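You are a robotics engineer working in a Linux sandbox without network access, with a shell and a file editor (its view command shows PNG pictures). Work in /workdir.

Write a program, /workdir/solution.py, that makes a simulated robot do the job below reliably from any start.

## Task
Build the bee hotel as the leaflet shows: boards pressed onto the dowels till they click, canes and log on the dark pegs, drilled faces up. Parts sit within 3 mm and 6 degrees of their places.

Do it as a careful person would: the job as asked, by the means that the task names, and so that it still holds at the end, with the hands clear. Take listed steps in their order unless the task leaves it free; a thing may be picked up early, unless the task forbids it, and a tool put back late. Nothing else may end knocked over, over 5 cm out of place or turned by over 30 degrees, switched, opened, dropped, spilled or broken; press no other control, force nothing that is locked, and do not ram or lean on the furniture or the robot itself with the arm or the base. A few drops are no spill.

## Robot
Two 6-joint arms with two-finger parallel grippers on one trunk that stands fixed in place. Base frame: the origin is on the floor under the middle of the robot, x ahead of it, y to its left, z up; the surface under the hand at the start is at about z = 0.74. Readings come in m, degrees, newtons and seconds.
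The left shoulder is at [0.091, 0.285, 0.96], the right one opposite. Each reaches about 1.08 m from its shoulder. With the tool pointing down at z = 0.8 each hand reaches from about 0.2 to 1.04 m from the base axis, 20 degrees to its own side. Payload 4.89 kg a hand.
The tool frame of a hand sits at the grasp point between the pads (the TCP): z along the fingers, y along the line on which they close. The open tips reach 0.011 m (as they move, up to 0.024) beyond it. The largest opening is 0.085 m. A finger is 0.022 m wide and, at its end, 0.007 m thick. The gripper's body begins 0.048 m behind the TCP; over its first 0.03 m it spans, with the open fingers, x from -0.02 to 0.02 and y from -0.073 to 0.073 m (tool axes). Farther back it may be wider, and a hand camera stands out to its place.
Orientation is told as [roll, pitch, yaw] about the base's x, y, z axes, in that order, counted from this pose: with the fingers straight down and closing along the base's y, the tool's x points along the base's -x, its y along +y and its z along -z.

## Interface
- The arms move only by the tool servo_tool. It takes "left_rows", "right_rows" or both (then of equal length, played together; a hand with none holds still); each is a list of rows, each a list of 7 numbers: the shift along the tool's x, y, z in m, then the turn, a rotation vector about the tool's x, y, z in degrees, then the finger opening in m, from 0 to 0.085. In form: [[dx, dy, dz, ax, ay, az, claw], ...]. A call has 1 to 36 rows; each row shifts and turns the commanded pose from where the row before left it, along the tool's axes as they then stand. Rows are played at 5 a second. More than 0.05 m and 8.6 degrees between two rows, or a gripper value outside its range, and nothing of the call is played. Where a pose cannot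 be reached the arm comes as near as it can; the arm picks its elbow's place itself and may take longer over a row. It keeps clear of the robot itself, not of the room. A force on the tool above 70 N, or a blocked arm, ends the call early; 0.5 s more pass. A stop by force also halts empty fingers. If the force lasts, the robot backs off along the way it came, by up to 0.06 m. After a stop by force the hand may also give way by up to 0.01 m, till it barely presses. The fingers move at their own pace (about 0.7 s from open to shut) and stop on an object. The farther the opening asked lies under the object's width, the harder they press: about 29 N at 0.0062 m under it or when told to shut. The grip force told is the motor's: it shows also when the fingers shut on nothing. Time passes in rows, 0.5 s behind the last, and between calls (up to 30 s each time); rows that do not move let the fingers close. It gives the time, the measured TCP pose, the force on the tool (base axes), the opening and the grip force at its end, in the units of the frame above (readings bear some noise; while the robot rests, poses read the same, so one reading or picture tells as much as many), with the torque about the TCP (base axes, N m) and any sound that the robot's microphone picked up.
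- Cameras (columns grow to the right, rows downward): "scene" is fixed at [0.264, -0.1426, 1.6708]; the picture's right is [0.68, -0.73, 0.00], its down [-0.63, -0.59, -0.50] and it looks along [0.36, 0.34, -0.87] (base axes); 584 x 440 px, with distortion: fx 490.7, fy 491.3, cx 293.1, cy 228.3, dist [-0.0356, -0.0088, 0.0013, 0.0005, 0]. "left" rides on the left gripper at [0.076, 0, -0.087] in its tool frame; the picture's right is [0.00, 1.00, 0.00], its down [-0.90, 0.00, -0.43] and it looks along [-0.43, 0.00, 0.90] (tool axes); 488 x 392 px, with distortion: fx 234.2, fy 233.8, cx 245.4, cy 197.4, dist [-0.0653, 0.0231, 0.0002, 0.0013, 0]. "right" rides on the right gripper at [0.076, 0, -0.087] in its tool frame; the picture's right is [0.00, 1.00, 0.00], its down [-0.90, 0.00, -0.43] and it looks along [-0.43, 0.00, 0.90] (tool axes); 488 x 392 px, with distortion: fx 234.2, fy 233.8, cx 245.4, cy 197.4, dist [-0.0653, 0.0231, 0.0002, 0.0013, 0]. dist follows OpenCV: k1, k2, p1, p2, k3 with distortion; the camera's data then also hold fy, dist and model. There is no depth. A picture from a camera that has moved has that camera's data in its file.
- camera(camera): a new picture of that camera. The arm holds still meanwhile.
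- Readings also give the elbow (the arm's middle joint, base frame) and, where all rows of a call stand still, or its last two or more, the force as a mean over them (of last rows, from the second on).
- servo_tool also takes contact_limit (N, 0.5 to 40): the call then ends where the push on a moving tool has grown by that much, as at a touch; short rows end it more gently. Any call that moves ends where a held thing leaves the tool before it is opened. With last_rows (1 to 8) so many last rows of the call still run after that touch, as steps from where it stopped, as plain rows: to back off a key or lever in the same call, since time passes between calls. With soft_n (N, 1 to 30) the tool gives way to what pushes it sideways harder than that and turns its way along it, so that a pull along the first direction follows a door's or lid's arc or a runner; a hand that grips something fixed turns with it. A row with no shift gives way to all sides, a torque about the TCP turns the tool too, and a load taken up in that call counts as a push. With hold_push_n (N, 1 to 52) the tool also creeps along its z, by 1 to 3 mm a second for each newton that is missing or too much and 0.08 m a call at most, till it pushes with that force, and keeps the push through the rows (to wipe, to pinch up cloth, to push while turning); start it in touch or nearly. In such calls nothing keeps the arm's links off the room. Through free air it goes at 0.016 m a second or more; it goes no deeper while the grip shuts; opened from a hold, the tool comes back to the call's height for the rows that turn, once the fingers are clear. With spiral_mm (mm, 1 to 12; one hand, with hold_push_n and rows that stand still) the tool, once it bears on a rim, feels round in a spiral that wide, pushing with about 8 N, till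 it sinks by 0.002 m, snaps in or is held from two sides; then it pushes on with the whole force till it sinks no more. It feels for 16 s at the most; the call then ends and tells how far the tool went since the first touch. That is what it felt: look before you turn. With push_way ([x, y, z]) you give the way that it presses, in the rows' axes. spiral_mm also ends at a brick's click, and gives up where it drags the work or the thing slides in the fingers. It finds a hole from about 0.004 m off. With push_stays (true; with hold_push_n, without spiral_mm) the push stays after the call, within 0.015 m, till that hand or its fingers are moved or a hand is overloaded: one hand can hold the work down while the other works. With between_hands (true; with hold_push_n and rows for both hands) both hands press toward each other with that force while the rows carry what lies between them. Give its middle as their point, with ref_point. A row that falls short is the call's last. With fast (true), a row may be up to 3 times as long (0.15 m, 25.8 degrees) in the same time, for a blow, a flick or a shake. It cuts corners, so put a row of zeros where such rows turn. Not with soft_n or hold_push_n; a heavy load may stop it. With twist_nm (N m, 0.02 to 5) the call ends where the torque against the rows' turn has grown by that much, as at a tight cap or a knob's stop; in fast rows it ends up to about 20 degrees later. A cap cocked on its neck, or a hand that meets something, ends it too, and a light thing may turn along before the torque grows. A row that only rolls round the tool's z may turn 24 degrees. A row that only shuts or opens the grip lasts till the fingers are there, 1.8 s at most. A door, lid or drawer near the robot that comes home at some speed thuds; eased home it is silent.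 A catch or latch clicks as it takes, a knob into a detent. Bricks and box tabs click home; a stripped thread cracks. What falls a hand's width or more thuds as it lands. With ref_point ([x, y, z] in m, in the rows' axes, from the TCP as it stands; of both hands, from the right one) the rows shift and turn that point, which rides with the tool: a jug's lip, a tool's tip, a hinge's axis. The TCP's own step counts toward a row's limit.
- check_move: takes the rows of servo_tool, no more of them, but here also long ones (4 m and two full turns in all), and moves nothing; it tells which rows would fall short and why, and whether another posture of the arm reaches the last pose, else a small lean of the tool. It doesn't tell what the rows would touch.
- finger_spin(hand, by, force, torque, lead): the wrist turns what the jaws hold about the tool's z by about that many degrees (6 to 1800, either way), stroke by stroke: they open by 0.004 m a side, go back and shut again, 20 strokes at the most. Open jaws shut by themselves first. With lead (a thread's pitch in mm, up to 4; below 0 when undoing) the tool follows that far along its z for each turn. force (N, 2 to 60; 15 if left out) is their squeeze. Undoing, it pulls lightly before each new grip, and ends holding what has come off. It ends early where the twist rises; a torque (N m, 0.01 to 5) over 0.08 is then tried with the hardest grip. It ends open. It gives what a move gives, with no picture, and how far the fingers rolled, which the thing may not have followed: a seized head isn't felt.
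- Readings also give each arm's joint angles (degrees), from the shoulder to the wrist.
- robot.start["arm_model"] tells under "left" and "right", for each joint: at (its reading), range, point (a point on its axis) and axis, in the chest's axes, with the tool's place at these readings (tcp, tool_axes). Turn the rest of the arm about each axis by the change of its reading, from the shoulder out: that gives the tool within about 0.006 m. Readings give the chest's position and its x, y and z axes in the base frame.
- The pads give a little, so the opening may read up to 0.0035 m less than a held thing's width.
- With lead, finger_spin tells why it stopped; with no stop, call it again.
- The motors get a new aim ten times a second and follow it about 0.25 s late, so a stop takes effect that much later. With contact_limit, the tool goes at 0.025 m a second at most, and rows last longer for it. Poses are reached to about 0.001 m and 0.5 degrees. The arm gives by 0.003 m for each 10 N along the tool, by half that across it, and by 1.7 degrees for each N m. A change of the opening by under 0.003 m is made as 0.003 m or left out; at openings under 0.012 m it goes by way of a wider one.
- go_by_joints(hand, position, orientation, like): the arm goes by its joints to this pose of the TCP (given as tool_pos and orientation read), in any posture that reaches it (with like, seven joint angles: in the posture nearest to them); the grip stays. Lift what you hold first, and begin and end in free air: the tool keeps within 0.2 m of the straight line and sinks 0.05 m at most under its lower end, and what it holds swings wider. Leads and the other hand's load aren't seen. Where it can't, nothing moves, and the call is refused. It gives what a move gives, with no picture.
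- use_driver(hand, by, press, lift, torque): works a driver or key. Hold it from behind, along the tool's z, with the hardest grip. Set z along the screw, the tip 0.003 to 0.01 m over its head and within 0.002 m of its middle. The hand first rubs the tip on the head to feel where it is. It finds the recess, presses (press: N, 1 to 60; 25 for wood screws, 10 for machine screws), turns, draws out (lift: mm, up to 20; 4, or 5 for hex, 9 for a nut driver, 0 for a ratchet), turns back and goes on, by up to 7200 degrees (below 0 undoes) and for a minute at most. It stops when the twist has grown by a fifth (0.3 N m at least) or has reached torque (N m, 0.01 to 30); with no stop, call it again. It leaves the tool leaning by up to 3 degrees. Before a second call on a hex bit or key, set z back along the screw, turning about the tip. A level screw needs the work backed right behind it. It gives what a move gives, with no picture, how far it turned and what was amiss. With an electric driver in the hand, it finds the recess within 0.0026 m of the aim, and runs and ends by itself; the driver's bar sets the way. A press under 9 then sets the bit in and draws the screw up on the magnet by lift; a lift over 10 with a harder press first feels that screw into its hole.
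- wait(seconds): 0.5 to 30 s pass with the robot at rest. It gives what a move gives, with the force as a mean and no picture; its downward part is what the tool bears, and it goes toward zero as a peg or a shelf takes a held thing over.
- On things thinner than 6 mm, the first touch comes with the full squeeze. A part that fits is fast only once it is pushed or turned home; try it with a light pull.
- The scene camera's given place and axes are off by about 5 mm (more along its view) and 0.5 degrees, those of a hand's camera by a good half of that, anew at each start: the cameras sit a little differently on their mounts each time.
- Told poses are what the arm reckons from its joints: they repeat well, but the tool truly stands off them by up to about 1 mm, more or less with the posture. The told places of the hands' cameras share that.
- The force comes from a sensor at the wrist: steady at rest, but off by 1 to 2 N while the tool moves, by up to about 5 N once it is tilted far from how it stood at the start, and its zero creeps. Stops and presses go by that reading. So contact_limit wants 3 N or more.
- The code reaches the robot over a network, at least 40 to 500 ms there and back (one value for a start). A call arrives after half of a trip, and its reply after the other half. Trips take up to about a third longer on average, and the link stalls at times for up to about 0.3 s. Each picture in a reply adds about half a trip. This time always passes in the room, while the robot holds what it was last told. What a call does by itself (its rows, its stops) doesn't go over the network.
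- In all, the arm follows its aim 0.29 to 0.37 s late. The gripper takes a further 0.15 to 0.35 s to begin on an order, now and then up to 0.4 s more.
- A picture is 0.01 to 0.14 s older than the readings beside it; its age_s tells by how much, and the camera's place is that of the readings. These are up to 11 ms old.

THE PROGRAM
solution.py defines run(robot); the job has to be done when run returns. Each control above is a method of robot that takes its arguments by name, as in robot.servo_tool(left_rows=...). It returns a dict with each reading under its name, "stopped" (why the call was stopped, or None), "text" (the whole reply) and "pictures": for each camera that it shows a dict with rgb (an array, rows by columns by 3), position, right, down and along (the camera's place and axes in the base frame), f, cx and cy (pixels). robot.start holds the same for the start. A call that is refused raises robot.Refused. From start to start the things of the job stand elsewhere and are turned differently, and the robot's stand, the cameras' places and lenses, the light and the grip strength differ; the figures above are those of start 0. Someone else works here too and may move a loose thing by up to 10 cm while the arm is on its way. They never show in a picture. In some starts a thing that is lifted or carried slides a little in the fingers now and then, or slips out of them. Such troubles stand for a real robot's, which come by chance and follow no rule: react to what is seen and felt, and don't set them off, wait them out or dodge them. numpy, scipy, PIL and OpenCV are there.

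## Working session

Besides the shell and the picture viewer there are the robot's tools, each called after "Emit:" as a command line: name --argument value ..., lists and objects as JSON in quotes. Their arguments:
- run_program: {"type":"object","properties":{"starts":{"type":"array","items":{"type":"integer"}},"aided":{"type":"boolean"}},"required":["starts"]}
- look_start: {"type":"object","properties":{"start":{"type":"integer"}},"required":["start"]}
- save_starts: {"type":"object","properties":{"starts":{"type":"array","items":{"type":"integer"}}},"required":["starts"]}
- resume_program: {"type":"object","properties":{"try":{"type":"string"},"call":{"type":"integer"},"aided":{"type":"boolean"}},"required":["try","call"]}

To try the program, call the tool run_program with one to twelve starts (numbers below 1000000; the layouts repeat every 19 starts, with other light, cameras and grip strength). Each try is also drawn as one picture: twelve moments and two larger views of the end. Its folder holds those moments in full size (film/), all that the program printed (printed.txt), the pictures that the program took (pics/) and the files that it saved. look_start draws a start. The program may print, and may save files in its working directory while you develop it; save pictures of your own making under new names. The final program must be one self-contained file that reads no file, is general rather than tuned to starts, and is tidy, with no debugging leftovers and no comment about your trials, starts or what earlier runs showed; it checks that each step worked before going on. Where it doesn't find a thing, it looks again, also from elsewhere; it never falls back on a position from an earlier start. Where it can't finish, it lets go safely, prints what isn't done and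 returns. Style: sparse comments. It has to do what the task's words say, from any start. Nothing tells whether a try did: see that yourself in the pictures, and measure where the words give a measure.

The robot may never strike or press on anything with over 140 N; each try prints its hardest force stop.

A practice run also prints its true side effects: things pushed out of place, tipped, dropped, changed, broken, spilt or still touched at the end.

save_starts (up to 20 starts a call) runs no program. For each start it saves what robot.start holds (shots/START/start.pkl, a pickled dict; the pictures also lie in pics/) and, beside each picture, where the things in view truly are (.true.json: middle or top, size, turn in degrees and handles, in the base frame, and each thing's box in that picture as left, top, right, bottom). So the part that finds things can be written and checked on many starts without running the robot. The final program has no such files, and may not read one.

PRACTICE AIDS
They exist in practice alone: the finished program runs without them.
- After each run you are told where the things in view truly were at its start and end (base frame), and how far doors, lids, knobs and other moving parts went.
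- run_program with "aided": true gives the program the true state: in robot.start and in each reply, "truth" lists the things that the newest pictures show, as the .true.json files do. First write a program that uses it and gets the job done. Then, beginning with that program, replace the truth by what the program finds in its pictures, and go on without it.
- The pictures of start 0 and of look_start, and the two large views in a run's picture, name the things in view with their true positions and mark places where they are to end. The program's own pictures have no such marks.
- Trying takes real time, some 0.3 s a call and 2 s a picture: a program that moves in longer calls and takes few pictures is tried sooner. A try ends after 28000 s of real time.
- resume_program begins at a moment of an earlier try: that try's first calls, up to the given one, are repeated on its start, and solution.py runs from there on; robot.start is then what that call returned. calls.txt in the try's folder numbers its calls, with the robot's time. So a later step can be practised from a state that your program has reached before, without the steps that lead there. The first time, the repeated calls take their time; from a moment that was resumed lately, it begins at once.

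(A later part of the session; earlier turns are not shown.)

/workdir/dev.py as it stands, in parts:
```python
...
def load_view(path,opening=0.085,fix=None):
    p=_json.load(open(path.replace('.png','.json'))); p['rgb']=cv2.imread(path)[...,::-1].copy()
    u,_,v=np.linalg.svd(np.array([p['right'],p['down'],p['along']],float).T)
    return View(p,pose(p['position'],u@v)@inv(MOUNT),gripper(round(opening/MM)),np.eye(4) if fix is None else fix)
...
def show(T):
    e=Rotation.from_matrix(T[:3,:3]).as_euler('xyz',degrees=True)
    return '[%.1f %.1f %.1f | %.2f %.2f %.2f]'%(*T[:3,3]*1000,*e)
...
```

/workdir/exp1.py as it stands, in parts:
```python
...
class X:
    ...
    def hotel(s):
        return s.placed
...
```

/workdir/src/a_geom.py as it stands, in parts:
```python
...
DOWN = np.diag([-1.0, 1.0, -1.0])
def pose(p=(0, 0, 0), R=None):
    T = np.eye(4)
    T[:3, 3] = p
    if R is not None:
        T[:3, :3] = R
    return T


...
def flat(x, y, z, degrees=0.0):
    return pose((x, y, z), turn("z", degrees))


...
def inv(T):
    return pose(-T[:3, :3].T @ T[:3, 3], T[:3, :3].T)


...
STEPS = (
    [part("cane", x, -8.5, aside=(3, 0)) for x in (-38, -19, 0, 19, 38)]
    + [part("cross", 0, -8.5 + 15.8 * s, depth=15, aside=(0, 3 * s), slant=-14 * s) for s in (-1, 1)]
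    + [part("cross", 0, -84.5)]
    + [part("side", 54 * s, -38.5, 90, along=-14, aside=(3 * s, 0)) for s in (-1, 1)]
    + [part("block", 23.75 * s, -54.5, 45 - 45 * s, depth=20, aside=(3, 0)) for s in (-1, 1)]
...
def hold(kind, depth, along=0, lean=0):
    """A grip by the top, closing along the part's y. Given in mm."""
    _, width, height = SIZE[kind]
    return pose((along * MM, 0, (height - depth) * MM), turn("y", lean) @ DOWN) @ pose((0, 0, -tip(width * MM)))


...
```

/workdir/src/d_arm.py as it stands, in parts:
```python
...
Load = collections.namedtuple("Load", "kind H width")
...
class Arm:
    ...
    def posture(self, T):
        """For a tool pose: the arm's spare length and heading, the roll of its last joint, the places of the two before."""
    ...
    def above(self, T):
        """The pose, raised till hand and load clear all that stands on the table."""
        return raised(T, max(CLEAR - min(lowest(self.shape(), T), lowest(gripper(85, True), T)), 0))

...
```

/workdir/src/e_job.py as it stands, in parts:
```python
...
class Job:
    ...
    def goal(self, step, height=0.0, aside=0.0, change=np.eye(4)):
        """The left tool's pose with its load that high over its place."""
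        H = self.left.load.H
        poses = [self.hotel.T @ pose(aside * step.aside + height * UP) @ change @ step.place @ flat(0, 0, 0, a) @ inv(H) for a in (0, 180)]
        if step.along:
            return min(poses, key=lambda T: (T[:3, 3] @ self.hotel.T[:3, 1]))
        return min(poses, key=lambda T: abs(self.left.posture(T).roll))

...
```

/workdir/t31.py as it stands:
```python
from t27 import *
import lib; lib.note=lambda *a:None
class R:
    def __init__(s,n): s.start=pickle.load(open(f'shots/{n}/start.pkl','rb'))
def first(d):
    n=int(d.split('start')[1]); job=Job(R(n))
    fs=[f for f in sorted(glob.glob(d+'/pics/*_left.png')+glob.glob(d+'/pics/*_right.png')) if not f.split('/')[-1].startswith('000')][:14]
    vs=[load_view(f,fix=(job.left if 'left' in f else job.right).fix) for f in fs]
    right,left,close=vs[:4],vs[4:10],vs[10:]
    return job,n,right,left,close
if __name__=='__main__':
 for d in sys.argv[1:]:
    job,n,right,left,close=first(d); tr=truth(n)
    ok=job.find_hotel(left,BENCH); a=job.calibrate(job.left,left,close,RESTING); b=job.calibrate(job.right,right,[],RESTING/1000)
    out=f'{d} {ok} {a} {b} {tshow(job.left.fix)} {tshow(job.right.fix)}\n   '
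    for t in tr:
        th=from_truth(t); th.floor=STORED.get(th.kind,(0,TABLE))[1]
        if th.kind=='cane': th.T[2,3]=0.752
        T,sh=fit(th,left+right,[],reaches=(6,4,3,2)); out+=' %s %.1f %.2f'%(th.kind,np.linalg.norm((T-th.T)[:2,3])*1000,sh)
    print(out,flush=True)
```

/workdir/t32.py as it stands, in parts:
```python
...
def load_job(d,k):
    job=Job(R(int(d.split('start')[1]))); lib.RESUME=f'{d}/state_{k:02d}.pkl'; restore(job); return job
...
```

```bash
cd /workdir; sed -n 1,300p src/e_job.py
```

```text
# ---------------------------------------------------------------- the job

SLACK = 18
TRIES = 8
FLOOR_FACE = -78.5
LOOKOUTS = {
    "right": ((0.6, -0.02, 0, 0), (0.8, -0.02, 0, 0), (0.8, -0.24, 0, 0), (0.6, -0.24, 0, 0)),
    "left": ((0.58, 0.42, 60, 10), (0.78, 0.42, 60, 10), (0.8, 0.34, 0, 0), (0.8, 0.12, 0, 0), (0.6, 0.12, 0, 0), (0.6, 0.34, 0, 0)),
}

Grasp = collections.namedtuple("Grasp", "cost arm thing spin grip")


def levelled(T, like):
    """The pose like, moved and turned on the level as far as T is."""
    R = turn("z", heading((T[:3, :3] @ like[:3, :3].T)[:, 0]))
    return pose((*T[:2, 3], like[2, 3]), R @ like[:3, :3])


class Job:
    def __init__(self, robot):
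        self.left, self.right = Arm(robot, "left"), Arm(robot, "right")
        self.busy, self.hotel, self.bench = self.left, None, None
        self.loose, self.racks, self.built = [], [], []
        self.strays, self.missed, self.inserting, self.unsure = [], [], False, False
        self.rounds = itertools.cycle(((0, 0), (0.05, 30), (-0.05, -30)))

    @property
    def things(self):
        return self.loose + [self.hotel]

    def missing(self):
        at_hand = self.loose + [arm.load for arm in (self.left, self.right) if arm.load]
        return collections.Counter(s.kind for s in STEPS[len(self.built):]) - collections.Counter(t.kind for t in at_hand)

    # ------------------------------------------------------------ getting about

    def travel(self, arm, T):
        """Goes up, over everything and down to T, with the other arm and the leaflet out of the way."""
        other = self.right if arm is self.left else self.left
        if np.linalg.norm(other.T[:3, 3] - other.rest[:3, 3]) > 0.02:
            other.fly(other.rest)
        self.busy = arm
        arm.fly(arm.above(T))
        if arm.T[2, 3] > T[2, 3] + 3 * MM:
            arm.lower(T)

    def clears(self, arm, T, width=85):
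        return self.bench.clears(apply(T, gripper(width, True).wire), 5 * MM) and self.bench.clears(arm.posture(T).joints, 0.06)

    def views(self, arm, poses):
        arm.claw = arm.claw if arm.load else OPEN
        return [self.travel(arm, T) or arm.look() for T in poses]

    def around(self, P, distance, sides, arm=None):
        """Views of a point from several sides (yaw, lean), by default with the hand that gets most of them."""
        options = []
        for a in [arm] if arm else (self.left, self.right):
            poses = [a.viewpoint(P, yaw, distance, lean) for yaw, lean in sides]
            poses = [T for T in poses if T is not None and self.clears(a, T)]
            options.append((len(poses) + 0.5 * a.side * np.sign(P[1] + 0.05), a, poses))
        return self.views(*max(options, key=lambda o: o[0])[1:])

    # ------------------------------------------------------------ finding things

    def look_over(self):
        """Views of the whole bench by the left and by the right hand, from other places than last time."""
        shift, yaw = next(self.rounds)
        right, left = [
            self.views(arm, [pose((x - abs(shift), y - shift, 1.05), facing(yaw + a, lean)) for x, y, a, lean in LOOKOUTS[arm.name]])
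            for arm in (self.right, self.left)
        ]
        self.bench = Bench(left + right)
        return left, right

    def first_survey(self):
        for _ in range(3):
            self.hotel = None
            self.left.fix[:] = np.eye(4)
            left, right = self.look_over()
            if self.find_hotel(left, BENCH):
                close = self.around(self.hotel.T[:3, 3], 0.25, ((-75, 0), (0, -12), (0, 15), (90, 0)), self.left)
                if self.calibrate(self.left, left, close, RESTING):
                    break
        else:
            raise Trouble("the back board is not to be seen")
        self.calibrate(self.right, right, [], RESTING / 1000)
        self.bench = Bench(left + right)
        for kind, count in self.missing().items():
            self.loose += detect(kind, count, left + right, self.things)
        for thing in self.loose:
            if thing.kind == "cane" or thing.kind in DOWEL_SPAN:
                self.racks.append(Thing("stand" if thing.kind == "cane" else "rack", thing.T))
        self.take_stock(left + right, BENCH)

    def survey(self):
        left, right = self.look_over()
        self.find_hotel(left + right, BENCH)
        self.take_stock(left + right, BENCH)

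    def find_hotel(self, views, area):
        """Finds the hotel by its red ridge post and its outline."""
        last = self.hotel or Thing("back", pose((TABLE + PLATE) * UP))
        poses = [T for _, T in candidates(last, TOPS["roof"], views, area, 5)] + [last.T] * bool(self.hotel)
        fits = [fit(Thing("back", T, shape=last.shape), views, reaches=(6, 4, 3, 2)) for T in poses]
        note("find_hotel", [round(r[1], 2) for r in fits])  #dev
        T, share = max(fits, key=lambda f: f[1], default=(None, 0))
        if share > 0.55:
            self.hotel = Thing("back", levelled(T, last.T), shape=last.shape)
        return share > 0.55

    def calibrate(self, arm, far, close, free):
        """Corrects the pose of a hand's camera on the back board."""
        fits = [(0.6, self.hotel.T, np.eye(4))]
        for x, y in itertools.product((0, -5, 5), repeat=2):
            arm.fix[:] = pose((x * MM, y * MM, 0))
            board = Thing("back", fit(self.hotel, far, free=free, reaches=(8, 6, 4))[0])
            T, share = fit(board, far + close, free=free, reaches=(8, 6, 4, 3, 2, 1.5), calibrate=True)
            note("calibrate", arm.name, show(T), share, tshow(arm.fix))  #dev
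            fits.append((share, T, arm.fix.copy()))
            if share > 0.82:
                break
        share, T, arm.fix[:] = max(fits, key=lambda f: f[0])
        self.hotel.T = levelled(T, self.hotel.T)
        return share > 0.6

    def sight_hotel(self, view, step=None):
        """Takes the hotel's pose from a view of the left hand. Returns whether it still stands about where it stood."""
        newest = [Thing(step.kind, self.hotel.T @ step.place)] if step else []
        T, share = refit(self.hotel, [view], self.loose + newest)
        note("hotel", show(T), share)  #dev
        if share < 0.55:
            middle = self.hotel.T[:3, 3]
            views = self.around(middle, 0.33, ((-45, 0), (0, 0), (45, 0)), self.left)
            if not views or not self.find_hotel(views, middle[:2] + [[-0.26], [0.26]]):
                raise Trouble("the hotel is not where it was")
            return False
        moved = apart(self.hotel.shape, self.hotel.T, T)
        self.hotel.T = levelled(T, self.hotel.T)
        return moved < 4 * MM

    def take_stock(self, views, area):
        """Checks the loose parts against the views, and follows up in an area what looks like a missing one."""
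        for thing in list(self.loose):
            blockers = [(t.shape, t.T) for t in self.things if t is not thing]
            clear = [view for view in views if view.sees(apply(thing.T, thing.shape.wire), blockers).mean() > 0.7]
            if len(clear) > 1:
                T, share = refit(thing, clear, self.things)
                note("stock", thing.kind, show(T), share)  #dev
                thing.T = levelled(T, thing.T)
                if share < 0.45:
                    self.loose.remove(thing)
        for kind in self.missing():
            decoys = []
            while self.missing()[kind] and len(decoys) < 3:
                fits = [settle(Thing(kind, T), views, self.things) for T in guesses(kind, views, self.things + decoys, area)]
                note("guesses", kind, [(show(T), round(share, 2)) for T, share in fits])  #dev
                if not fits:
                    break
                T, share = max(fits, key=lambda f: f[1])
                if share < 0.45 or not self.examine(Thing(kind, T)):
                    decoys.append(Thing(kind, T))

    def examine(self, thing):
        """Looks at a part from all sides. If it is there, tells its drilled face and adds it to the loose ones."""
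        views = self.around(thing.middle, 0.24, ((-90, 25), (-30, 20), (30, 20), (90, 25)))
        if len(views) < 2:
            return False
        thing.T, share = settle(thing, views, self.things)
        if thing.kind == "cane":
            verdicts = [(thing.T @ flip)[2, 2] for flip in flips("cane")]
        else:
            options = [Thing(thing.kind, thing.T @ flip) for flip in flips(thing.kind)]
            verdicts = [drilled(t, views, self.things) + 0.01 * t.T[2, 2] for t in options]
        thing.T = thing.T @ flips(thing.kind)[np.argmax(verdicts)]
        thing.T = laid(thing)
        note("examine", thing.kind, show(thing.T), share, np.round(verdicts, 2), "tilt", angle(thing.T[:3, 2], UP), true_load(None, thing))  #dev
        if share < 0.6 or lowest(thing.shape, thing.T) > CLEAR or any(t.shape.distances(apply(inv(t.T), [thing.middle]))[0] < 0 for t in self.things):
            return False
        self.loose.append(thing)
        self.strays.append(thing)
        return True

    def search(self, near):
        """Looks for what is missing: round a point, then all over the bench."""
        P = np.r_[near[:2], TABLE + 0.03]
        views = self.around(P, 0.34, ((-70, 10), (0, -15), (0, 15), (70, 10)))
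        if len(views) > 1:
            self.take_stock(views, P[:2] + [[-0.18], [0.18]])
        if self.missing():
            self.survey()

    def bare_spots(self, near, room):
        """Spots of bare table, the better first: near a point, with that much room, and back from the table's edge."""
        spots = self.bench.cells[::10, ::10].reshape(-1, 3)
        rooms = self.bench.room(spots)
        for thing in self.things:
            rooms = np.minimum(rooms, thing.shape.distances(apply(inv(thing.T), spots)))
        costs = np.linalg.norm(spots - near, axis=1) - 10 * np.minimum(rooms, room) + 3 * (self.bench.front + 0.1 - spots[:, 0]).clip(0)
        order = np.argsort(costs)
        return spots[order[rooms[order] > 0.025]]

    def gauge_load(self, step):
        """Measures the left hand's load near the hotel, turned as it is to go in, with bare table behind it."""
        arm = self.left
        T = arm.above(self.goal(step))
        eye, foot = (T @ MOUNT)[:3, 3], (T @ arm.load.H)[:3, 3]
        behind = eye + (foot - eye) * (eye[2] - TABLE) / (eye[2] - foot[2])
        poses = (shifted(T, P - behind) for P in self.bare_spots(behind, 0.05))
        self.travel(arm, next((W for W in poses if self.bench.front + 0.07 < W[0, 3] < LANE and arm.reaches(W) and self.clears(arm, W)), T))
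        arm.gauge(arm.look())
        if (SIZE[step.kind][2] * MM - apply(inv(arm.load.H), tip(arm.opening) * UP)[2]) < 7 * MM:
            raise Trouble(f"the {step.kind} has slid too far in the fingers")

    # ------------------------------------------------------------ fetching

    def cost(self, arm, T, width, thing=None):
        """How awkward a grasp pose is; inf where it is out of reach or the hand has no room."""
        top, opening = raised(T, 0.135), min(width + SLACK, 85)
        if not (over_table(T, width) and arm.reaches(T, top) and self.clears(arm, T, opening)):
            return np.inf
        hand, room = gripper(opening, True), 0.008
        for t in self.things + self.racks:
            if t is not thing and room > 1.5 * MM and np.linalg.norm(t.middle - T[:3, 3]) < 0.25:
                room = min(room, gap(hand, T, t.shape, t.T, room))
        if room <= 1.5 * MM:
            return np.inf
        P = apply(T, hand.wire)
        risk = np.mean((self.bench.room(P) < 0) & (P[:, 2] < TABLE + 0.06))
        missed = sum(apart(hand, T, M) < 0.04 for M in self.missed)
        spare, _, roll, _ = arm.posture(top)
        lean = angle(T[:3, 2], -UP)
        return abs(roll) / 120 + lean / 40 + (lean / 40) ** 2 + (0.008 - room) * 300 + max(0.04 - spare, 0) * 20 + 10 * risk + 3 * missed

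    def grasps(self, things, arms, grips):
        """Workable grasps out of grips with their costs, the best first."""
        options, found = [], []
        for thing in things:
            spins = [f @ s for f in (flips("cane") if thing.kind == "cane" else [np.eye(4)]) for s in turns(thing.kind)]
            for spin, (grip, cost) in itertools.product(spins, grips):
                _, across, down = (thing.T @ spin)[2, :3] @ grip[:3, :3]
                if down < -0.65 and abs(across) < (0.3 if thing.kind in ROUND else 0.75):
                    options.append((cost + 3 * abs(across), 3 + 3 * down, thing, spin, grip))
        for cost, leaning, thing, spin, grip in sorted(options, key=lambda o: o[0] + o[1]):
            if found and cost + leaning > min(g.cost for g in found):
                break
            for arm in arms:
                total = cost + self.cost(arm, thing.T @ spin @ grip, breadth(thing.kind, grip), thing)
                if np.isfinite(total):
                    found.append(Grasp(total, arm, thing, spin, grip))
        return sorted(found, key=lambda g: g.cost)

    def pick(self, grasp):
        _, arm, thing, spin, grip = grasp
        width = breadth(thing.kind, grip)
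        arm.claw = min((width + SLACK) * MM, OPEN)
        self.travel(arm, arm.above(thing.T @ spin @ grip @ pose((0, 0, -0.03))))
        self.loose.remove(thing)
        if thing.upright:
            T, share = refit(thing, [arm.look()], self.things)
            note("pick", arm.name, thing.kind, show(T), share, tshow(inv(thing.T) @ T))  #dev
            if share < 0.48 or np.linalg.norm(T[:3, 3] - thing.T[:3, 3]) > 0.01:
                raise Trouble(f"the {thing.kind} is not where it was")
            thing.T = levelled(T, thing.T)
        T = thing.T @ spin @ grip
        note("grasp", arm.name, thing.kind, show(T @ pose(R=DOWN)), width, grasp.cost)  #dev
        self.missed.append(T)
        arm.go(arm.above(T @ pose((0, 0, -0.03))))
        if angle(T[:3, 2], -UP) > 2:
            arm.lower(T @ pose((0, 0, -0.03)))
        arm.lower(T)
        arm.grip(0)
        if abs(arm.opening - width * MM) > 4 * MM:
            raise Trouble(f"the {arm.name} hand did not get hold of the {thing.kind}")
        self.missed.pop()
        arm.load = Load(thing.kind, nudge(twist(inv(arm.T) @ T) * [1, 0, 1, 0, 1, 0]) @ inv(grip), width)
        note("gripped", arm.opening * 1000, arm.force)  #dev
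        arm.go(raised(arm.T, 0.03), pace=0.008)
        arm.go(arm.above(arm.T))

    def free_place(self, arm):
        """A pose on the table for the load, from which the left hand can take it."""
        kind, H, width = arm.load
        rest = stance(kind, inv(H))[1]
        if rest is None:
            raise Trouble(f"the {kind} cannot be put down as it is held")
        near = np.r_[(self.hotel.T[:2, 3] + arm.T[:2, 3]) / 2, TABLE]
        for P in self.bare_spots(near, 0.045 if rest[2, 2] > 0.9 else 0.07):
            if not self.left.reaches(raised(pose(P), 0.135) @ hold(kind, 20), spare=0.04):
                continue
            options = []
            for yaw in range(0, 360, 20):
                thing = Thing(kind, flat(*P[:2], 0, yaw) @ rest)
                T = thing.T @ inv(H)
                if arm.reaches(T) and self.bench.room(apply(thing.T, thing.shape.corners)).min() > 0.015:
                    if min(thing.gap(t) for t in self.things) > 0.028:
                        options.append((self.cost(arm, T, width), thing))
            for cost, thing in sorted(options, key=lambda o: o[0])[:3]:
```

```bash
cd /workdir; sed -n 300,600p src/e_job.py; cat dev.py; cat summ.py
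```

```text
            for cost, thing in sorted(options, key=lambda o: o[0])[:3]:
                if np.isfinite(cost) and (not thing.upright or self.grasps([thing], [self.left], [(hold(kind, 28), 0)])):
                    return thing
        raise Trouble(f"there is no room for the {kind}")

    def set_down(self, arm):
        thing = self.free_place(arm)
        note("set_down", show(thing.T), show(thing.T @ inv(arm.load.H) @ pose(R=DOWN)))  #dev
        self.travel(arm, arm.above(thing.T @ inv(arm.load.H)))
        arm.gauge(arm.look())
        self.travel(arm, raised(thing.T, 0.03) @ inv(arm.load.H))
        if not arm.feel(0.04, 3):
            raise Trouble(f"the table is not felt under the {thing.kind}")
        thing.T = levelled(arm.T @ arm.load.H, thing.T)
        arm.release(0.016)
        arm.withdraw()
        if thing.upright and not self.unsure:
            self.loose.append(thing)
        elif not self.examine(thing):
            raise Trouble(f"the {thing.kind} does not stay where it was put")

    def plans(self, step):
        """Lists of grasps by preference: strays first; to build with, to bring a part near, or to stand it up."""
        kind = step.kind
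        flip = min((0, 180), key=lambda a: abs(self.left.posture(self.hotel.T @ step.place @ flat(0, 0, 0, a) @ hold(kind, 20)).roll))
        things = [t for t in self.loose if t.kind == kind]
        for group in ([t for t in things if t in self.strays], things):
            standing = [t for t in group if t.upright]
            yield True, self.grasps(standing, [self.left], [(hold(kind, step.depth, -step.along if flip else step.along), 0)])
            for leans in ((0,), (-15, 15), (-30, 30), (-45, 45)):
                yield False, self.grasps(standing, [self.left, self.right], [(hold(kind, 28, 0, lean), 0) for lean in leans])
            if group:
                yield False, self.grasps(group, [self.left, self.right], all_grips(kind))

    def fetch(self, step):
        """Gets a part for the step into the left hand, by way of the table where it cannot be taken as it is."""
        for _ in range(TRIES):
            direct, grasps = next((plan for plan in self.plans(step) if plan[1]), (False, None))
            if not grasps:
                raise Trouble(f"no {step.kind} is to be had")
            self.unsure = not grasps[0].thing.upright
            self.pick(grasps[0])
            if direct:
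                return self.gauge_load(step)
            self.set_down(grasps[0].arm)
        raise Trouble(f"the {step.kind} could not be brought near")

    # ------------------------------------------------------------ building

    def goal(self, step, height=0.0, aside=0.0, change=np.eye(4)):
        """The left tool's pose with its load that high over its place."""
        H = self.left.load.H
        poses = [self.hotel.T @ pose(aside * step.aside + height * UP) @ change @ step.place @ flat(0, 0, 0, a) @ inv(H) for a in (0, 180)]
        if step.along:
            return min(poses, key=lambda T: (T[:3, 3] @ self.hotel.T[:3, 1]))
        return min(poses, key=lambda T: abs(self.left.posture(T).roll))

    def height(self):
        """How high the left hand's load is over the back board."""
        return (self.left.T @ self.left.load.H)[2, 3] - self.hotel.T[2, 3]

    def approach(self, step, height):
        """Brings the load down to that height beside its place, looking at it and at the hotel on the way."""
        arm, gauged = self.left, 0
        for _ in range(TRIES):
            self.travel(arm, arm.above(self.goal(step, 0, 1)))
            for low in (False, True):
                if low:
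                    arm.go(arm.above(self.goal(step, 0, 1)))
                    arm.lower(self.goal(step, height, 1))
                view = arm.look()
                if gauged < 2 and arm.gauge(view, anew=False):
                    note("SLID")  #dev
                    self.gauge_load(step)
                    gauged += 1
                    break
                if not self.sight_hotel(view):
                    break
            else:
                return
        raise Trouble("the hotel does not stand still")

    def tip_in(self, step):
        """Dips one lower edge of a block into the frame, sets it against the floor board and rights the block."""
        arm, first = self.left, step.place[0, 3] < 0

        def tipped(x, y, z, degrees):
            edge = pose(np.array([x, FLOOR_FACE + y, z]) * MM, turn("x", degrees))
            return self.goal(step, change=edge @ pose((0, 0.0235 - step.place[1, 3], 0)))

        x = 3 if first else -1.5
        arm.go(tipped(3, 3, 75, 7), pace=0.008)
        arm.align(tipped(x, 3, 73, 7), arm.load.H[:3, 3])
        arm.go(tipped(x, 3, 66, 7), pace=0.004, contact_limit=6)
        arm.go(*[tipped(x, -0.5 - k / 2, 66, 7 - 1.75 * k) for k in range(5)], pace=0.004)
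        note("tipped", arm.force)  #dev
        arm.go(tipped(x, -2.5, 50, 0), pace=0.004, contact_limit=8)
        arm.go(tipped(-1.5 if first else -1, -2, 30, 0), pace=0.004, contact_limit=8)

    def insert(self, step):
        """Sets the load in its place, or lets it sink there from where the fingers run out of room.

        Returns whether it was felt to reach the back board.
        """
        arm = self.left
        slant = step.place @ pose(R=turn("x", step.slant)) @ inv(step.place)
        hand = gripper(arm.load.width + 5, True)
        free = next(z for z in np.arange(0, 0.06, MM) if gap(hand, self.goal(step, z), self.hotel.shape, self.hotel.T) > 0.9 * MM)
        entry = 0.076 if step.kind == "block" else max(free, PIN + 0.005)
        self.approach(step, entry + 0.002)
        end, enough = free or -0.004, max(free + 0.003, 0.008)
        if step.kind == "block":
            self.tip_in(step)
        else:
            if step.slant:
                arm.go(self.goal(step, entry, change=slant), pace=0.01)
                entry, end, enough = PIN + 0.004, 0.004, 0.012
            arm.align(self.goal(step, entry, change=slant), arm.load.H[:3, 3])
            note("aligned", tshow(inv(self.goal(step, entry, change=slant) @ arm.load.H) @ arm.T @ arm.load.H), "free", free)  #dev
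        arm.feel(self.height() - end, 4 if step.slant else 6)
        note("felt", 1, self.height() * 1000, arm.force)  #dev
        if self.height() > enough:
            arm.push(10, spiral_mm=3, push_way=(-arm.T[2, :3]).tolist())
            note("spiral", self.height() * 1000, arm.force)  #dev
        if self.height() > enough:
            arm.feel(self.height() - end, 8)
        if self.height() > enough:
            raise Trouble(f"the {step.kind} does not go in")
        arm.release(0.003 if step.slant else 0.005)
        arm.move(arm.T @ pose((0, 0, -(step.depth + 5) * MM)), pace=0.008)
        if step.slant:
            self.square_up(step)
        return free < 2 * MM

    def fingers_at(self, place, x, y, z, opening=0, degrees=0):
        """The left tool's pose with the finger tips at that point (mm) of a place's frame."""
        T = self.hotel.T @ place @ pose(np.array([x, y, z]) * MM + tip(opening * MM) * UP)
        return min((T @ flat(0, 0, 0, degrees + a) @ pose(R=DOWN) for a in (0, 180)), key=lambda T: abs(self.left.posture(T).roll))

    def square_up(self, step):
        """Rights a board that leans on its dowels by clamping it against the row of canes."""
        arm, side = self.left, np.sign(step.aside[1])
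        width = 43 if side > 0 else 30
        arm.move(raised(arm.T, 0.02), pace=0.01)
        arm.claw = OPEN
        arm.go(self.fingers_at(step.place, 0, (5 - width / 2) * side, 112, 85))
        arm.lower(self.fingers_at(step.place, 0, (5 - width / 2) * side, 58, 85))
        arm.grip((width - 2) * MM)
        arm.grip((width + 14) * MM)
        arm.go(raised(arm.T, 0.06), pace=0.02)
        self.sight_hotel(arm.look(), step)

    def touch(self, step):
        """Sets the shut fingers on the part's top. Returns the tool's pose for a part that is home."""
        arm = self.left
        options = [self.fingers_at(step.place, 0, y, SIZE[step.kind][2], 0, a) for y in (0, -6, 6) for a in (0, 90)]
        T = next((T for T in options if gap(gripper(0, True), T, self.hotel.shape, self.hotel.T) > 1.5 * MM), options[0])
        arm.grip(0)
        arm.go(raised(T, max(arm.T[2, 3] - T[2, 3], 0.022)))
        if not arm.feel(arm.T[2, 3] - T[2, 3] + 0.005):
            raise Trouble(f"the {step.kind} is not felt in its place")
        note("press touch", (arm.T[2, 3] - T[2, 3]) * 1000)  #dev
        return T

    def press(self, step):
        """Presses a board till it clicks, any other part lightly, and feels whether it is home."""
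        arm = self.left
        T = self.touch(step)
        if step.slant and arm.T[2, 3] - T[2, 3] > 0.005:
            self.square_up(step)
            T = self.touch(step)
        if arm.T[2, 3] - T[2, 3] > 0.009:
            raise Trouble(f"the {step.kind} stands too high")
        for force in (28, 40) if step.kind in DOWEL_SPAN else (10,) if arm.T[2, 3] - T[2, 3] > MM else ():
            arm.push(force)
            note("pressed", force, (arm.T[2, 3] - T[2, 3]) * 1000, arm.snaps)  #dev
            if arm.snaps:
                break
        proud = arm.T[2, 3] - T[2, 3]
        arm.move(raised(arm.T, 0.03), pace=0.01)
        if proud > 2 * MM or step.kind in DOWEL_SPAN and not arm.snaps and proud > 0.5 * MM:
            raise Trouble(f"the {step.kind} is not home")

    def seated(self, step):
        """Looks whether the step's part stands in its place."""
        arm = self.left
        for yaw in (None, -30, 30):
            T = arm.above(arm.T) if yaw is None else arm.viewpoint(self.hotel.T[:3, 3] + 0.07 * UP, yaw, 0.17)
            if T is None:
                continue
            views = self.views(arm, [T])
            if not self.sight_hotel(views[0], step):
                continue
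            thing = Thing(step.kind, self.hotel.T @ step.place, TABLE + PLATE)
            T, share = fit(thing, views, [self.hotel], SEATED, thing.T)
            note("seated", tshow(inv(thing.T) @ T), share, apart(thing.shape, thing.T, T) * 1000, true_load(arm, thing))  #dev
            if share > 0.62 and apart(thing.shape, thing.T, T) < 4 * MM:
                return True
        return False

    def recover(self, step):
        """Gets the hand clear and empty and finds what is missing. Returns whether the step's part is in its place."""
        arm = self.busy
        near = arm.T[:3, 3]
        if not arm.load and arm.opening < 0.08:
            arm.grip(max(arm.opening + 0.004, 0.016))
        if arm.load:
            arm.move(raised(arm.T, 0.03), pace=0.008)
        arm.withdraw(0 if arm.load else 0.03)
        if arm.load:
            if not self.inserting:
                self.survey()
            self.inserting = False
            self.set_down(arm)
            return False
        if self.inserting and self.seated(step):
            return True
        self.search(near)
        place = Thing(step.kind, self.hotel.T @ step.place)
        for thing in self.loose:
            if self.inserting and thing.kind == step.kind and thing.T[2, 2] > 0.998 and np.linalg.norm(thing.middle - place.middle) < 4 * MM:
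                self.loose.remove(thing)
                return True
        self.inserting = False
        return False

    def carry_out(self, step):
        trouble, self.inserting = None, False
        for _ in range(TRIES):
            try:
                if trouble and self.recover(step):
                    self.press(step)
                else:
                    self.fetch(step)
                    self.inserting, self.left.snaps = True, 0
                    if not self.insert(step) or step.kind in DOWEL_SPAN:
                        self.press(step)
                if not self.seated(step):
                    raise Trouble(f"the {step.kind} is not in its place")
                self.hotel.shape = self.hotel.shape.joined(SHAPES[step.kind], step.place)
                self.built.append(step)
                return
            except Trouble as error:
                trouble = error
                print(f"part {len(self.built) + 1}: {trouble}")
                note("TROUBLE", trouble)  #dev
                stop_here()  #dev
        raise trouble

    def build(self):
        if self.hotel is None:  #dev
            self.first_survey()  #dedent
        for step in STEPS[len(self.built):]:
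            checkpoint(self)  #dev
            self.carry_out(step)

    def finish(self):
        """Stands down what is still held and takes the hands away."""
        for arm in (self.left, self.right):
            try:
                if arm.load:
                    self.set_down(arm)
                arm.fly(arm.rest)
            except Trouble as trouble:
                print(trouble)


def run(robot):
    robot = Spy(robot)  #dev
    job = Job(robot)
    restore(job)  #dev
    try:
        job.build()
    except (Trouble, robot.Refused) as trouble:
        print(f"Stopped: {trouble}. Not built in:", ", ".join(step.kind for step in STEPS[len(job.built):]))
    else:
        print("The bee hotel is built.")
    job.finish()
import json as _json, warnings as _w; _w.simplefilter('ignore',UserWarning)
def load_view(path,opening=0.085,fix=None):
    p=_json.load(open(path.replace('.png','.json'))); p['rgb']=cv2.imread(path)[...,::-1].copy()
    u,_,v=np.linalg.svd(np.array([p['right'],p['down'],p['along']],float).T)
    return View(p,pose(p['position'],u@v)@inv(MOUNT),gripper(round(opening/MM)),np.eye(4) if fix is None else fix)
def pack(v):
    return dict(rgb=v.rgb.astype(np.uint8),f=v.focal[0],fy=v.focal[1],cx=v.centre[0],cy=v.centre[1],dist=v.dist,tool=v.tool,fix=v.fix.copy())
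def unpack(p,opening=85): return View(p,p['tool'],gripper(opening),p['fix'])
def from_truth(t):
    kind=[k for k in SHAPES if k in t['name']][0]
    c=t['centre']
    if kind=='back': return Thing(kind,flat(c[0],c[1],TABLE+PLATE,t['yaw']))
    return Thing(kind,flat(c[0],c[1],t['foot_top_z'][0],t['yaw']+(90 if kind=='side' else 0)),0.772 if kind in DOWEL_SPAN else t['foot_top_z'][0])
def overlay(view,things,scale=2,others=None,crop=None):
    im=cv2.resize(view.rgb.astype(np.uint8)[...,::-1],None,fx=scale,fy=scale,interpolation=cv2.INTER_CUBIC)
    for t in things:
        P,D=view.edges(t.shape,t.T,[(o.shape,o.T) for o in (others or things) if o is not t],t.floor)
        if len(P):
            for p in (view.project(apply(t.T,P))+.5)*scale: cv2.circle(im,(int(p[0]),int(p[1])),scale//4,(255,255,0),-1)
    if crop: im=im[crop[1]*scale:crop[3]*scale,crop[0]*scale:crop[2]*scale]
    return im
def show(T):
    e=Rotation.from_matrix(T[:3,:3]).as_euler('xyz',degrees=True)
    return '[%.1f %.1f %.1f | %.2f %.2f %.2f]'%(*T[:3,3]*1000,*e)
def tshow(T):
    v=twist(T); return '[%.2f %.2f %.2f | %.2f %.2f %.2f]'%(*v[:3]*1000,*np.degrees(v[3:]))
_LOG=None
def note(*a):
    print(*[round(x,3) if isinstance(x,(float,np.floating)) else x for x in a],file=_LOG,flush=True)
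def log_reply(arm,reply):
    extra=[l[:110].replace('the force on the tool changed by as much as was asked; the commanded pose now lies on the r','touch') for l in reply['text'].split('\n') if l and not l.startswith(('left','right','clock','chest'))]
    if extra: note('      >',reply.get('clock'),arm.name,extra)

import pickle as _pickle, os as _os, time as _time
RESUME=None
class Spy:
    calls=0; truth=None
    def __init__(s,r): global _LOG; _LOG=open('log.txt','w'); Spy.tl=open('truth.jsonl','w'); s._r=r; s.start=r.start; s.Refused=r.Refused
    def __getattr__(s,n):
        f=getattr(s._r,n)
        def g(**k):
            Spy.calls+=1; o=f(**k)
            if n=='camera':
                Spy.truth=o.get('truth'); Spy.pic=Spy.calls
                if Spy.truth: Spy.tl.write(_json.dumps(dict(call=Spy.calls,clock=o.get('clock'),position=list(map(float,o['pictures'][k['camera']]['position'])),truth=Spy.truth),default=lambda x:np.asarray(x).tolist())+'\n'); Spy.tl.flush()
            return o
        return g
def true_load(arm,thing):
    if not Spy.truth: return ''
    c=[t for t in Spy.truth if thing.kind in t['name']]
    if not c: return ''
    t=min(c,key=lambda t:np.linalg.norm(t['centre']-thing.middle))
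    d=(t['centre']-thing.middle)@thing.T[:3,:3]*1000
    return 'true %s tilt %s'%(np.round(d,1),t['tilt']) if np.linalg.norm(d)<40 else ''
def checkpoint(job):
    b=job.bench
    st=dict(calls=Spy.calls,hotel=job.hotel.T,n=len(job.built),loose=[(t.kind,t.T,t.floor,t in job.strays) for t in job.loose],racks=[(t.kind,t.T) for t in job.racks],bench=(b.rooms.astype(np.float16),b.heights.astype(np.float16),b.front,b.end),fix=(job.left.fix,job.right.fix),claw=job.left.claw)
    import gzip
    _pickle.dump(st,gzip.open('state_%02d.pkl'%len(job.built),'wb')); note('checkpoint',len(job.built),'call',Spy.calls,STEPS[len(job.built)].kind,'cpu %.0f'%_time.process_time())
    if len(job.built)>=STOPAT: raise SystemExit('stop')
def restore(job):
    if not RESUME: return
    import gzip
    st=_pickle.load(gzip.open(RESUME,'rb')); Spy.calls=st['calls']
    job.built=list(STEPS[:st['n']]); sh=SHAPES['back']
    for s in job.built: sh=sh.joined(SHAPES[s.kind],s.place)
    job.hotel=Thing('back',st['hotel'],shape=sh); job.loose=[Thing(*t[:3]) for t in st['loose']]; job.racks=[Thing(*t) for t in st['racks']]
    job.strays=[t for t,u in zip(job.loose,st['loose']) if u[3]]
    b=job.bench=Bench.__new__(Bench); b.rooms,b.heights,b.front,b.end=st['bench']; b.rooms=b.rooms.astype(np.float32); b.heights=b.heights.astype(np.float32); b.cells=grid(BENCH,TABLE,CELL)
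    job.left.fix[:],job.right.fix[:]=st['fix']; job.left.claw=st['claw']

MAXTROUBLE=99; STOPAT=99
def stop_here():
    global MAXTROUBLE
    MAXTROUBLE-=1
    if MAXTROUBLE<0: raise SystemExit('too many troubles')
import sys,re,glob
for d in sorted(sum([glob.glob('runs/'+a+'*') for a in sys.argv[1:]],[])):
    out=[];n=-1;mins={}
    for l in open(d+'/log.txt'):
        w=l.split()
        if not w: continue
        if w[0]=='checkpoint': n=int(w[1])
        def mn(k,v):
            if v<mins.get(k,(9,))[0]: mins[k]=(v,n)
        if w[0]=='hotel': mn('hotel',float(w[-1]))
        if w[0]=='pick': mn('pick',float(l.split(']')[1].split()[0]))
        if w[0]=='seated': mn('seated',float(l.split(']')[1].split()[0]))
        if w[0]=='load' and w[1]=='anew':
            mn('load',float(l.split(']')[1].split()[0]))
            z=float(w[4])
            if abs(z)>2.8: out.append(f'{n}:z{z:.0f}')
        if w[0]=='TROUBLE': out.append(f'{n}:!'+' '.join(w[1:])[:60])
        if w[0]=='SLID': out.append(f'{n}:SLID')
        if w[0]=='find_hotel' : out.append(f'{n}:find')
        if w[0]=='set_down': out.append(f'{n}:relay')
        if w[0]=='spiral': out.append(f'{n}:sp{last:.0f}>{float(w[1]):.0f}')
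        if w[0]=='felt': last=float(w[2])
        if w[0]=='press' and float(w[2])>2.5: out.append(f'{n}:touch{float(w[2]):.0f}')
        if w[0]=='pressed' and w[1]=='40': out.append(f'{n}:p40')
        if w[0]=='>' and 'thud' in l: out.append(f'{n}:THUD')
    print(d[5:],'n=%d'%n,mins,'\n   ',', '.join(out))
```

```bash
cd /workdir; ls runs/029_start20 | head -30; sed -n 388,402p runs/029_start20/calls.txt | cut -c1-400; grep -n "checkpoint 9 " -A40 runs/029_start20/log.txt | cut -c1-250
```

```text
calls.txt
film
film.png
log.txt
pics
printed.txt
solution.py
state_00.pkl
state_01.pkl
state_02.pkl
state_03.pkl
state_04.pkl
state_05.pkl
state_06.pkl
state_07.pkl
state_08.pkl
state_09.pkl
truth.jsonl
388 831.7 s camera
389 833.3 s servo_tool
390 837.6 s servo_tool
391 839.7 s servo_tool
392 841.6 s servo_tool
393 843.7 s servo_tool
394 848.0 s servo_tool
395 849.5 s wait
396 850.0 s camera
397 854.4 s servo_tool
398 856.1 s servo_tool
399 862.7 s servo_tool
400 864.1 s wait
401 864.6 s camera
402 866.6 s servo_tool
209:checkpoint 9 call 385 side cpu 116
210-pick left side [715.5 47.9 747.7 | -0.03 0.03 11.49] 0.961 [-0.48 0.12 -0.02 | -0.00 0.02 0.04]
211-grasp left side [729.2 50.7 813.7 | -0.02 0.01 11.49] 12 0.597
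212-gripped 12.0 [ 0.3 -0.7  0.3]
213-load anew [0.44 0.08 -0.60 | 0.09 -0.00 -0.03] 1.0 1.0 true [ 0.   0.2 -0. ] tilt 0
214-TROUBLE the left hand did not get where it should: None
215-set_down [780.0 255.0 740.0 | 0.00 0.00 40.00] [790.3 263.7 806.4 | -0.09 -0.11 40.03]
216-load anew [-0.24 -0.03 0.28 | -0.06 0.38 0.05] 0.987 0.987 true [-0.1 -0.   0.6] tilt 0
217-      > 874.9 left ['stopped in row 11 (left hand): the force on the tool changed by as much as was asked; the commanded pose now l']
218-pick left side [779.0 254.9 739.9 | -0.00 0.01 39.86] 0.892 [-0.20 -0.24 -0.11 | -0.00 0.01 -0.06]
219-grasp left side [789.7 263.9 806.0 | 0.00 0.00 39.86] 12 0.347
220-gripped 12.0 [-0.2 -0.1  0.5]
221-load anew [0.45 0.03 -0.49 | 0.03 -0.06 0.00] 0.996 0.996 true [ 0.  -0.   0.4] tilt 0
222-TROUBLE the left hand did not get where it should: None
223-set_down [780.0 255.0 740.0 | 0.00 0.00 40.00] [790.8 264.1 806.3 | -0.03 0.16 40.00]
224-load anew [-0.23 0.03 -0.24 | 0.00 0.33 0.01] 0.991 0.991 true [ 0.5 -0.  -0. ] tilt 0
225-      > 930.3 left ['stopped in row 11 (left hand): the force on the tool changed by as much as was asked; the commanded pose now l']
226-pick left side [779.1 255.1 740.0 | -0.00 0.00 40.02] 0.855 [-0.72 0.07 0.05 | -0.00 0.00 -0.09]
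227-grasp left side [789.8 264.1 806.0 | 0.00 0.00 40.02] 12 0.348
228-gripped 12.0 [-0.1 -1.1 -0.1]
229-load anew [0.96 -0.14 -0.64 | -0.17 -0.02 -0.01] 1.0 0.855 true [ 1.  -0.3 -0.1] tilt 0
230-TROUBLE the left hand did not get where it should: None
231-set_down [780.0 255.0 740.0 | 0.00 0.00 40.00] [790.4 263.7 806.3 | 0.17 -0.08 40.01]
232-load anew [-0.23 0.07 0.05 | 0.08 0.24 0.03] 0.987 0.987 true [0.4 0.2 0.6] tilt 0
233-      > 985.6 left ['stopped in row 11 (left hand): the force on the tool changed by as much as was asked; the commanded pose now l']
234-pick left side [779.8 253.4 739.9 | 0.00 0.01 39.91] 0.925 [-0.09 -0.05 -0.10 | 0.00 0.01 -0.01]
235-grasp left side [790.5 262.4 806.0 | 0.00 0.00 39.91] 12 0.348
236-gripped 12.0 [ 0.  -1.   0.9]
237-load anew [0.63 -0.04 -0.48 | -0.08 -0.10 -0.02] 1.0 1.0 true [ 0.3  0.1 -0.2] tilt 0
238-TROUBLE the left hand did not get where it should: None
239-set_down [780.0 255.0 740.0 | 0.00 0.00 40.00] [790.3 263.6 806.6 | 0.08 0.20 40.03]
240-load anew [-0.28 -0.01 0.05 | 0.01 0.42 0.03] 0.987 0.987 true [ 0.2 -0.2  0.8] tilt 0
241-      > 1038.0 left ['stopped in row 10 (left hand): the force on the tool changed by as much as was asked; the commanded pose now l']
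242-pick left side [779.4 255.2 739.9 | 0.00 0.01 40.22] 0.859 [-0.40 0.06 -0.06 | 0.00 0.01 0.02]
243-grasp left side [790.1 264.3 806.0 | 0.00 0.00 40.22] 12 0.349
244-gripped 12.0 [ 0.2 -1.5  0.6]
245-load anew [0.72 -0.08 -0.74 | -0.10 -0.06 0.01] 1.0 1.0 true [ 0.2 -0.4 -0. ] tilt 1
246-TROUBLE the left hand did not get where it should: None
```

```bash
cd /workdir; cat t32.py; cat t35.py; cat t26.py; cat lib.py | head -40
```

```text
from t31 import *
def load_job(d,k):
    job=Job(R(int(d.split('start')[1]))); lib.RESUME=f'{d}/state_{k:02d}.pkl'; restore(job); return job
def P6(x,y,z,a,b,c): return pose(np.array([x,y,z])*MM,turn('xyz',[a,b,c]))
def draw(job,extra=(),out='tmp/m.png'):
    b=job.bench; im=np.uint8(np.clip(128+b.rooms*2000,0,255)); im=cv2.cvtColor(im,cv2.COLOR_GRAY2BGR); im[b.heights>0,0]=255
    for t,c in [(t,(0,0,255)) for t in job.things]+[(t,(0,160,0)) for t in job.racks]+[(t,(0,255,255)) for t in extra]:
        for p in (apply(t.T,t.shape.wire)[:,:2]-BENCH[0])/CELL: cv2.circle(im,(int(p[1]),int(p[0])),1,c,-1)
    cv2.imwrite(out,im[::-1,::-1])
if __name__=='__main__':
    job=load_job('runs/027_start13',11); draw(job)
    th=Thing('block',P6(514.1,-47.3,763.5,-23.67,90,-2.93)); T=P6(534.8,-39.5,777.6,0,-30,-159.26)@pose(R=DOWN)
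    H=inv(T)@th.T; print(show(inv(H))); c,rest=stance('block',inv(H)); print(c,show(rest),job.bench.front,job.bench.end)
    for arm in (job.left,job.right):
      why=collections.Counter()
      for P in job.bare_spots(np.array([.6,0,.74]),.045):
        if not job.left.reaches(raised(pose(P), 0.135) @ hold('block', 20), spare=0.04): continue
        for yaw in range(0,360,20):
            t=Thing('block',flat(*P[:2],0,yaw)@rest); W=t.T@inv(H); p=arm.posture(W)
            why['z' if p.joints[:,2].min()<0.91 else 'x' if p.joints[:,0].min()<0.3 else 'roll' if abs(p.roll)>160 else 'spare' if p.spare<0.012 else 'ok']+=1
      print(why,p.joints)
from t34 import *
def shots(d):
    fs=[f for f in sorted(glob.glob(d+'/pics/*.png'),key=lambda f:int(f.split('/')[-1].split('_')[0])) if not f.split('/')[-1].startswith('000')]
    tr=[json.loads(l) for l in open(d+'/truth.jsonl')]
    out=[]
    for f in fs:
        p=np.array(json.load(open(f.replace('.png','.json')))['position'])
        for k,t in enumerate(tr):
            if np.abs(p-t['position']).max()<2e-4: out.append((f,t['call'],t['truth'])); tr=tr[k+1:]; break
    return out
def true_thing(t):
    kind=[k for k in SHAPES if k in t['name']][0]; c=np.array(t['centre'])
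    if kind=='back': return Thing(kind,flat(c[0],c[1],TABLE+PLATE,t['yaw']))
    z=c[2]-SIZE[kind][2]/2*MM
    return Thing(kind,flat(c[0],c[1],z,t['yaw']+90*(kind=='side')),0.772 if kind in DOWEL_SPAN else z)
if __name__=='__main__':
    D=[]
    for d in sorted(glob.glob('runs/029*')+glob.glob('runs/027*')):
        job=load_job(d,0); s=shots(d); n=0
        for f,call,tr in s:
            if 'left' not in f: continue
            v=load_view(f,fix=job.left.fix); ths=[true_thing(t) for t in tr if t['tilt']<1]
            if any(np.linalg.norm(np.array(t['centre'])-v.tool[:3,3])<0.06 for t in tr): continue
            hotel=[t for t in ths if t.kind=='back']
            for th in ths:
                if th.kind=='back' or th.middle[2]>0.8 or np.linalg.norm(th.middle-v.T[:3,3])>0.27: continue
                if hotel and np.linalg.norm(th.middle-hotel[0].middle)<0.1: continue
                if v.sees(apply(th.T,th.shape.wire),[(o.shape,o.T) for o in ths if o is not th]).mean()>0.8:
                    D.append((d[14:],f,job.left.fix.copy(),th.kind,th.T,th.floor,[(o.kind,o.T) for o in ths if o is not th])); n+=1
        print(d,len(s),n,flush=True)
    pickle.dump(D,open('tmp/rest.pkl','wb')); print(collections.Counter(x[3] for x in D))
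from t22 import *
class R:
    def __init__(s,n): s.start=pickle.load(open(f'shots/{n}/start.pkl','rb'))
for k in SIZE:
    t0=time.time(); g=all_grips(k); print(k,len(g),'%.1f'%(time.time()-t0))
benches={}
for name,k,t,c,vs,known,others in cases(sys.argv[1:]):
    n=int(name.split('.')[0]); job=Job(R(n)); job.hotel,job.loose=known[0],known[1:]
    if n not in benches:
        D=pickle.load(open(f'runs/026_start{n}/drop0.pkl','rb')); benches[n]=Bench([unpack(p) for p in D['views'][:10]]); print('front',benches[n].front,benches[n].end)
    job.bench=benches[n]
    for u in truth(n):
        if 'cane' in u['name'] or any(b in u['name'] for b in DOWEL_SPAN):
            th=from_truth(u); job.racks.append(Thing('stand' if th.kind=='cane' else 'rack',th.T))
    area=c[:2]+np.array([[-0.06],[0.06]])
    fits=[settle(Thing(k,T),vs,known) for T in guesses(k,vs,known,area)]
    fits=[f for f in fits if np.linalg.norm(Thing(k,f[0]).middle-c)<0.007]
    if not fits: print(name,k,'not found'); continue
    T,share=max(fits,key=lambda f:f[1])
    T=min((T@F for F in flips(k)),key=lambda T:abs(angle(T[:3,2],UP)-t['tilt']))
    th=Thing(k,T); th.T=laid(th); t0=time.time()
    g=job.grasps([th],[job.left,job.right],all_grips(k))
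    s=f'{name} {k} {t["tilt"]} z{c[2]:.3f} {time.time()-t0:.0f}s '
    if g:
        g=g[0]; W=th.T@g.spin@g.grip; s+='%s cost %.1f lean %.0f w%d'%(g.arm.name,g.cost,angle(W[:3,2],-UP),breadth(k,g.grip))
        g.arm.T=raised(W,0.12); g.arm.load=Load(k,inv(g.grip),breadth(k,g.grip)); t0=time.time()
        try:
            p=job.free_place(g.arm); s+=' -> tilt %.0f lean %.0f at %s %.0fs'%(angle(p.T[:3,2],UP),angle((p.T@g.grip)[:3,2],-UP),np.round(p.middle,2),time.time()-t0)
        except Trouble as e: s+=str(e)
    else: s+='NO GRASP'
    print(s,flush=True)
import glob as _g
for _f in sorted(_g.glob('/workdir/src/*.py'))+['/workdir/dev.py']: exec(compile(open(_f).read(),_f,'exec'))
from mont import mont
from truth import truth
import glob,time,pickle
np.set_printoptions(suppress=True,precision=4,linewidth=160)
```

```bash
cd /workdir; export OMP_NUM_THREADS=1 OPENBLAS_NUM_THREADS=1; cat t31.py | head -20; cat > t39.py <<'E'
from t32 import *
job=load_job('runs/029_start20',9); st=STEPS[9]
arm=job.left; print(show(job.hotel.T))
flip = min((0, 180), key=lambda a: abs(arm.posture(job.hotel.T @ st.place @ flat(0, 0, 0, a) @ hold('side', 20)).roll)); print(flip)
arm.load=Load('side',inv(hold('side',28,-st.along if flip else st.along)),12); arm.opening=0.012
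T=arm.above(job.goal(st,0,1)); print(show(T@pose(R=DOWN)),arm.posture(T))
print(arm.length,arm.offset,arm.wrist,arm.hand,arm.base)
for f in sorted(glob.glob('runs/029_start20/pics/*left.json'))[-16:]:
    v=load_view(f.replace('.json','.png')); print(f[-12:],show(v.tool@pose(R=DOWN)),arm.posture(v.tool)[:3])
E
python3 t39.py
```

```text
from t27 import *
import lib; lib.note=lambda *a:None
class R:
    def __init__(s,n): s.start=pickle.load(open(f'shots/{n}/start.pkl','rb'))
def first(d):
    n=int(d.split('start')[1]); job=Job(R(n))
    fs=[f for f in sorted(glob.glob(d+'/pics/*_left.png')+glob.glob(d+'/pics/*_right.png')) if not f.split('/')[-1].startswith('000')][:14]
    vs=[load_view(f,fix=(job.left if 'left' in f else job.right).fix) for f in fs]
    right,left,close=vs[:4],vs[4:10],vs[10:]
    return job,n,right,left,close
if __name__=='__main__':
 for d in sys.argv[1:]:
    job,n,right,left,close=first(d); tr=truth(n)
    ok=job.find_hotel(left,BENCH); a=job.calibrate(job.left,left,close,RESTING); b=job.calibrate(job.right,right,[],RESTING/1000)
    out=f'{d} {ok} {a} {b} {tshow(job.left.fix)} {tshow(job.right.fix)}\n   '
    for t in tr:
        th=from_truth(t); th.floor=STORED.get(th.kind,(0,TABLE))[1]
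        if th.kind=='cane': th.T[2,3]=0.752
        T,sh=fit(th,left+right,[],reaches=(6,4,3,2)); out+=' %s %.1f %.2f'%(th.kind,np.linalg.norm((T-th.T)[:2,3])*1000,sh)
    print(out,flush=True)
[864.4 182.1 752.0 | 0.00 0.00 1.23]
180
[922.5 130.8 938.0 | 0.00 0.00 -88.77] Posture(spare=np.float64(-0.012610956401596929), swing=np.float64(-10.063405857952356), roll=np.float64(-78.71076364635277), joints=array([[0.9225, 0.1308, 1.1801],
       [0.8475, 0.2802, 1.1801]]))
0.8170309426603762 0.13395981999999998 0.09996400000000004 0.24210455999999997 [0.0599 0.42   0.96  ]
19_left.json [808.5 130.4 841.3 | 0.25 0.02 -88.80] (np.float64(0.11567602711811753), np.float64(-11.567203843322709), np.float64(-77.23688760995584))
32_left.json [805.9 143.4 895.3 | 0.22 -0.18 -88.76] (np.float64(0.11132110958711161), np.float64(-10.612794732610874), np.float64(-78.1434123600002))
35_left.json [730.9 52.1 881.5 | -0.19 -0.22 11.15] (np.float64(0.14465546653601902), np.float64(-18.63551666693426), np.float64(29.780934811490056))
43_left.json [765.3 295.1 937.7 | 0.38 -0.21 -88.96] (np.float64(0.17641974935424232), np.float64(0.8108062948748499), np.float64(-89.77244403742186))
49_left.json [791.3 265.1 938.0 | -0.04 -0.53 39.99] (np.float64(0.14614149608623905), np.float64(-1.7403245516191743), np.float64(41.73204288500357))
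58_left.json [791.3 264.6 894.9 | 0.14 0.02 39.99] (np.float64(0.15664956952772346), np.float64(-1.7039930621858879), np.float64(41.69433821470488))
66_left.json [764.8 293.7 936.8 | -0.06 -0.28 -88.22] (np.float64(0.17502271116381185), np.float64(0.7220996553562098), np.float64(-88.94527671616969))
72_left.json [791.6 264.4 937.4 | 0.23 -0.00 40.06] (np.float64(0.14333243634827286), np.float64(-1.7468166796195455), np.float64(41.81131246370026))
81_left.json [791.8 265.1 894.5 | -0.06 -0.20 40.08] (np.float64(0.15776269304077317), np.float64(-1.665912562543939), np.float64(41.744817193676006))
90_left.json [765.7 294.6 937.2 | 0.34 -0.41 -88.69] (np.float64(0.1761054868006886), np.float64(0.8385936531934376), np.float64(-89.52594686538067))
95_left.json [790.2 264.1 937.1 | 0.37 -0.12 39.94] (np.float64(0.14454250424466708), np.float64(-1.8290833514862854), np.float64(41.772611976217846))
03_left.json [791.4 263.1 894.9 | 0.19 -0.02 39.95] (np.float64(0.1561271387618497), np.float64(-1.846581625753264), np.float64(41.799295050778355))
11_left.json [765.3 295.3 937.4 | 0.04 0.25 -88.26] (np.float64(0.17464494025277255), np.float64(0.6700171443732538), np.float64(-88.92796677193783))
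16_left.json [792.0 265.3 936.9 | 0.06 0.21 40.26] (np.float64(0.14332804484858253), np.float64(-1.5888842845249078), np.float64(41.8505635463455))
25_left.json [791.1 265.2 894.7 | 0.14 0.29 40.25] (np.float64(0.1561603546136393), np.float64(-1.5980778985591912), np.float64(41.84452660038486))
34_left.json [765.4 295.4 937.2 | 0.60 0.57 -88.85] (np.float64(0.17686424589006777), np.float64(0.5632730954955658), np.float64(-89.42150446797048))
```

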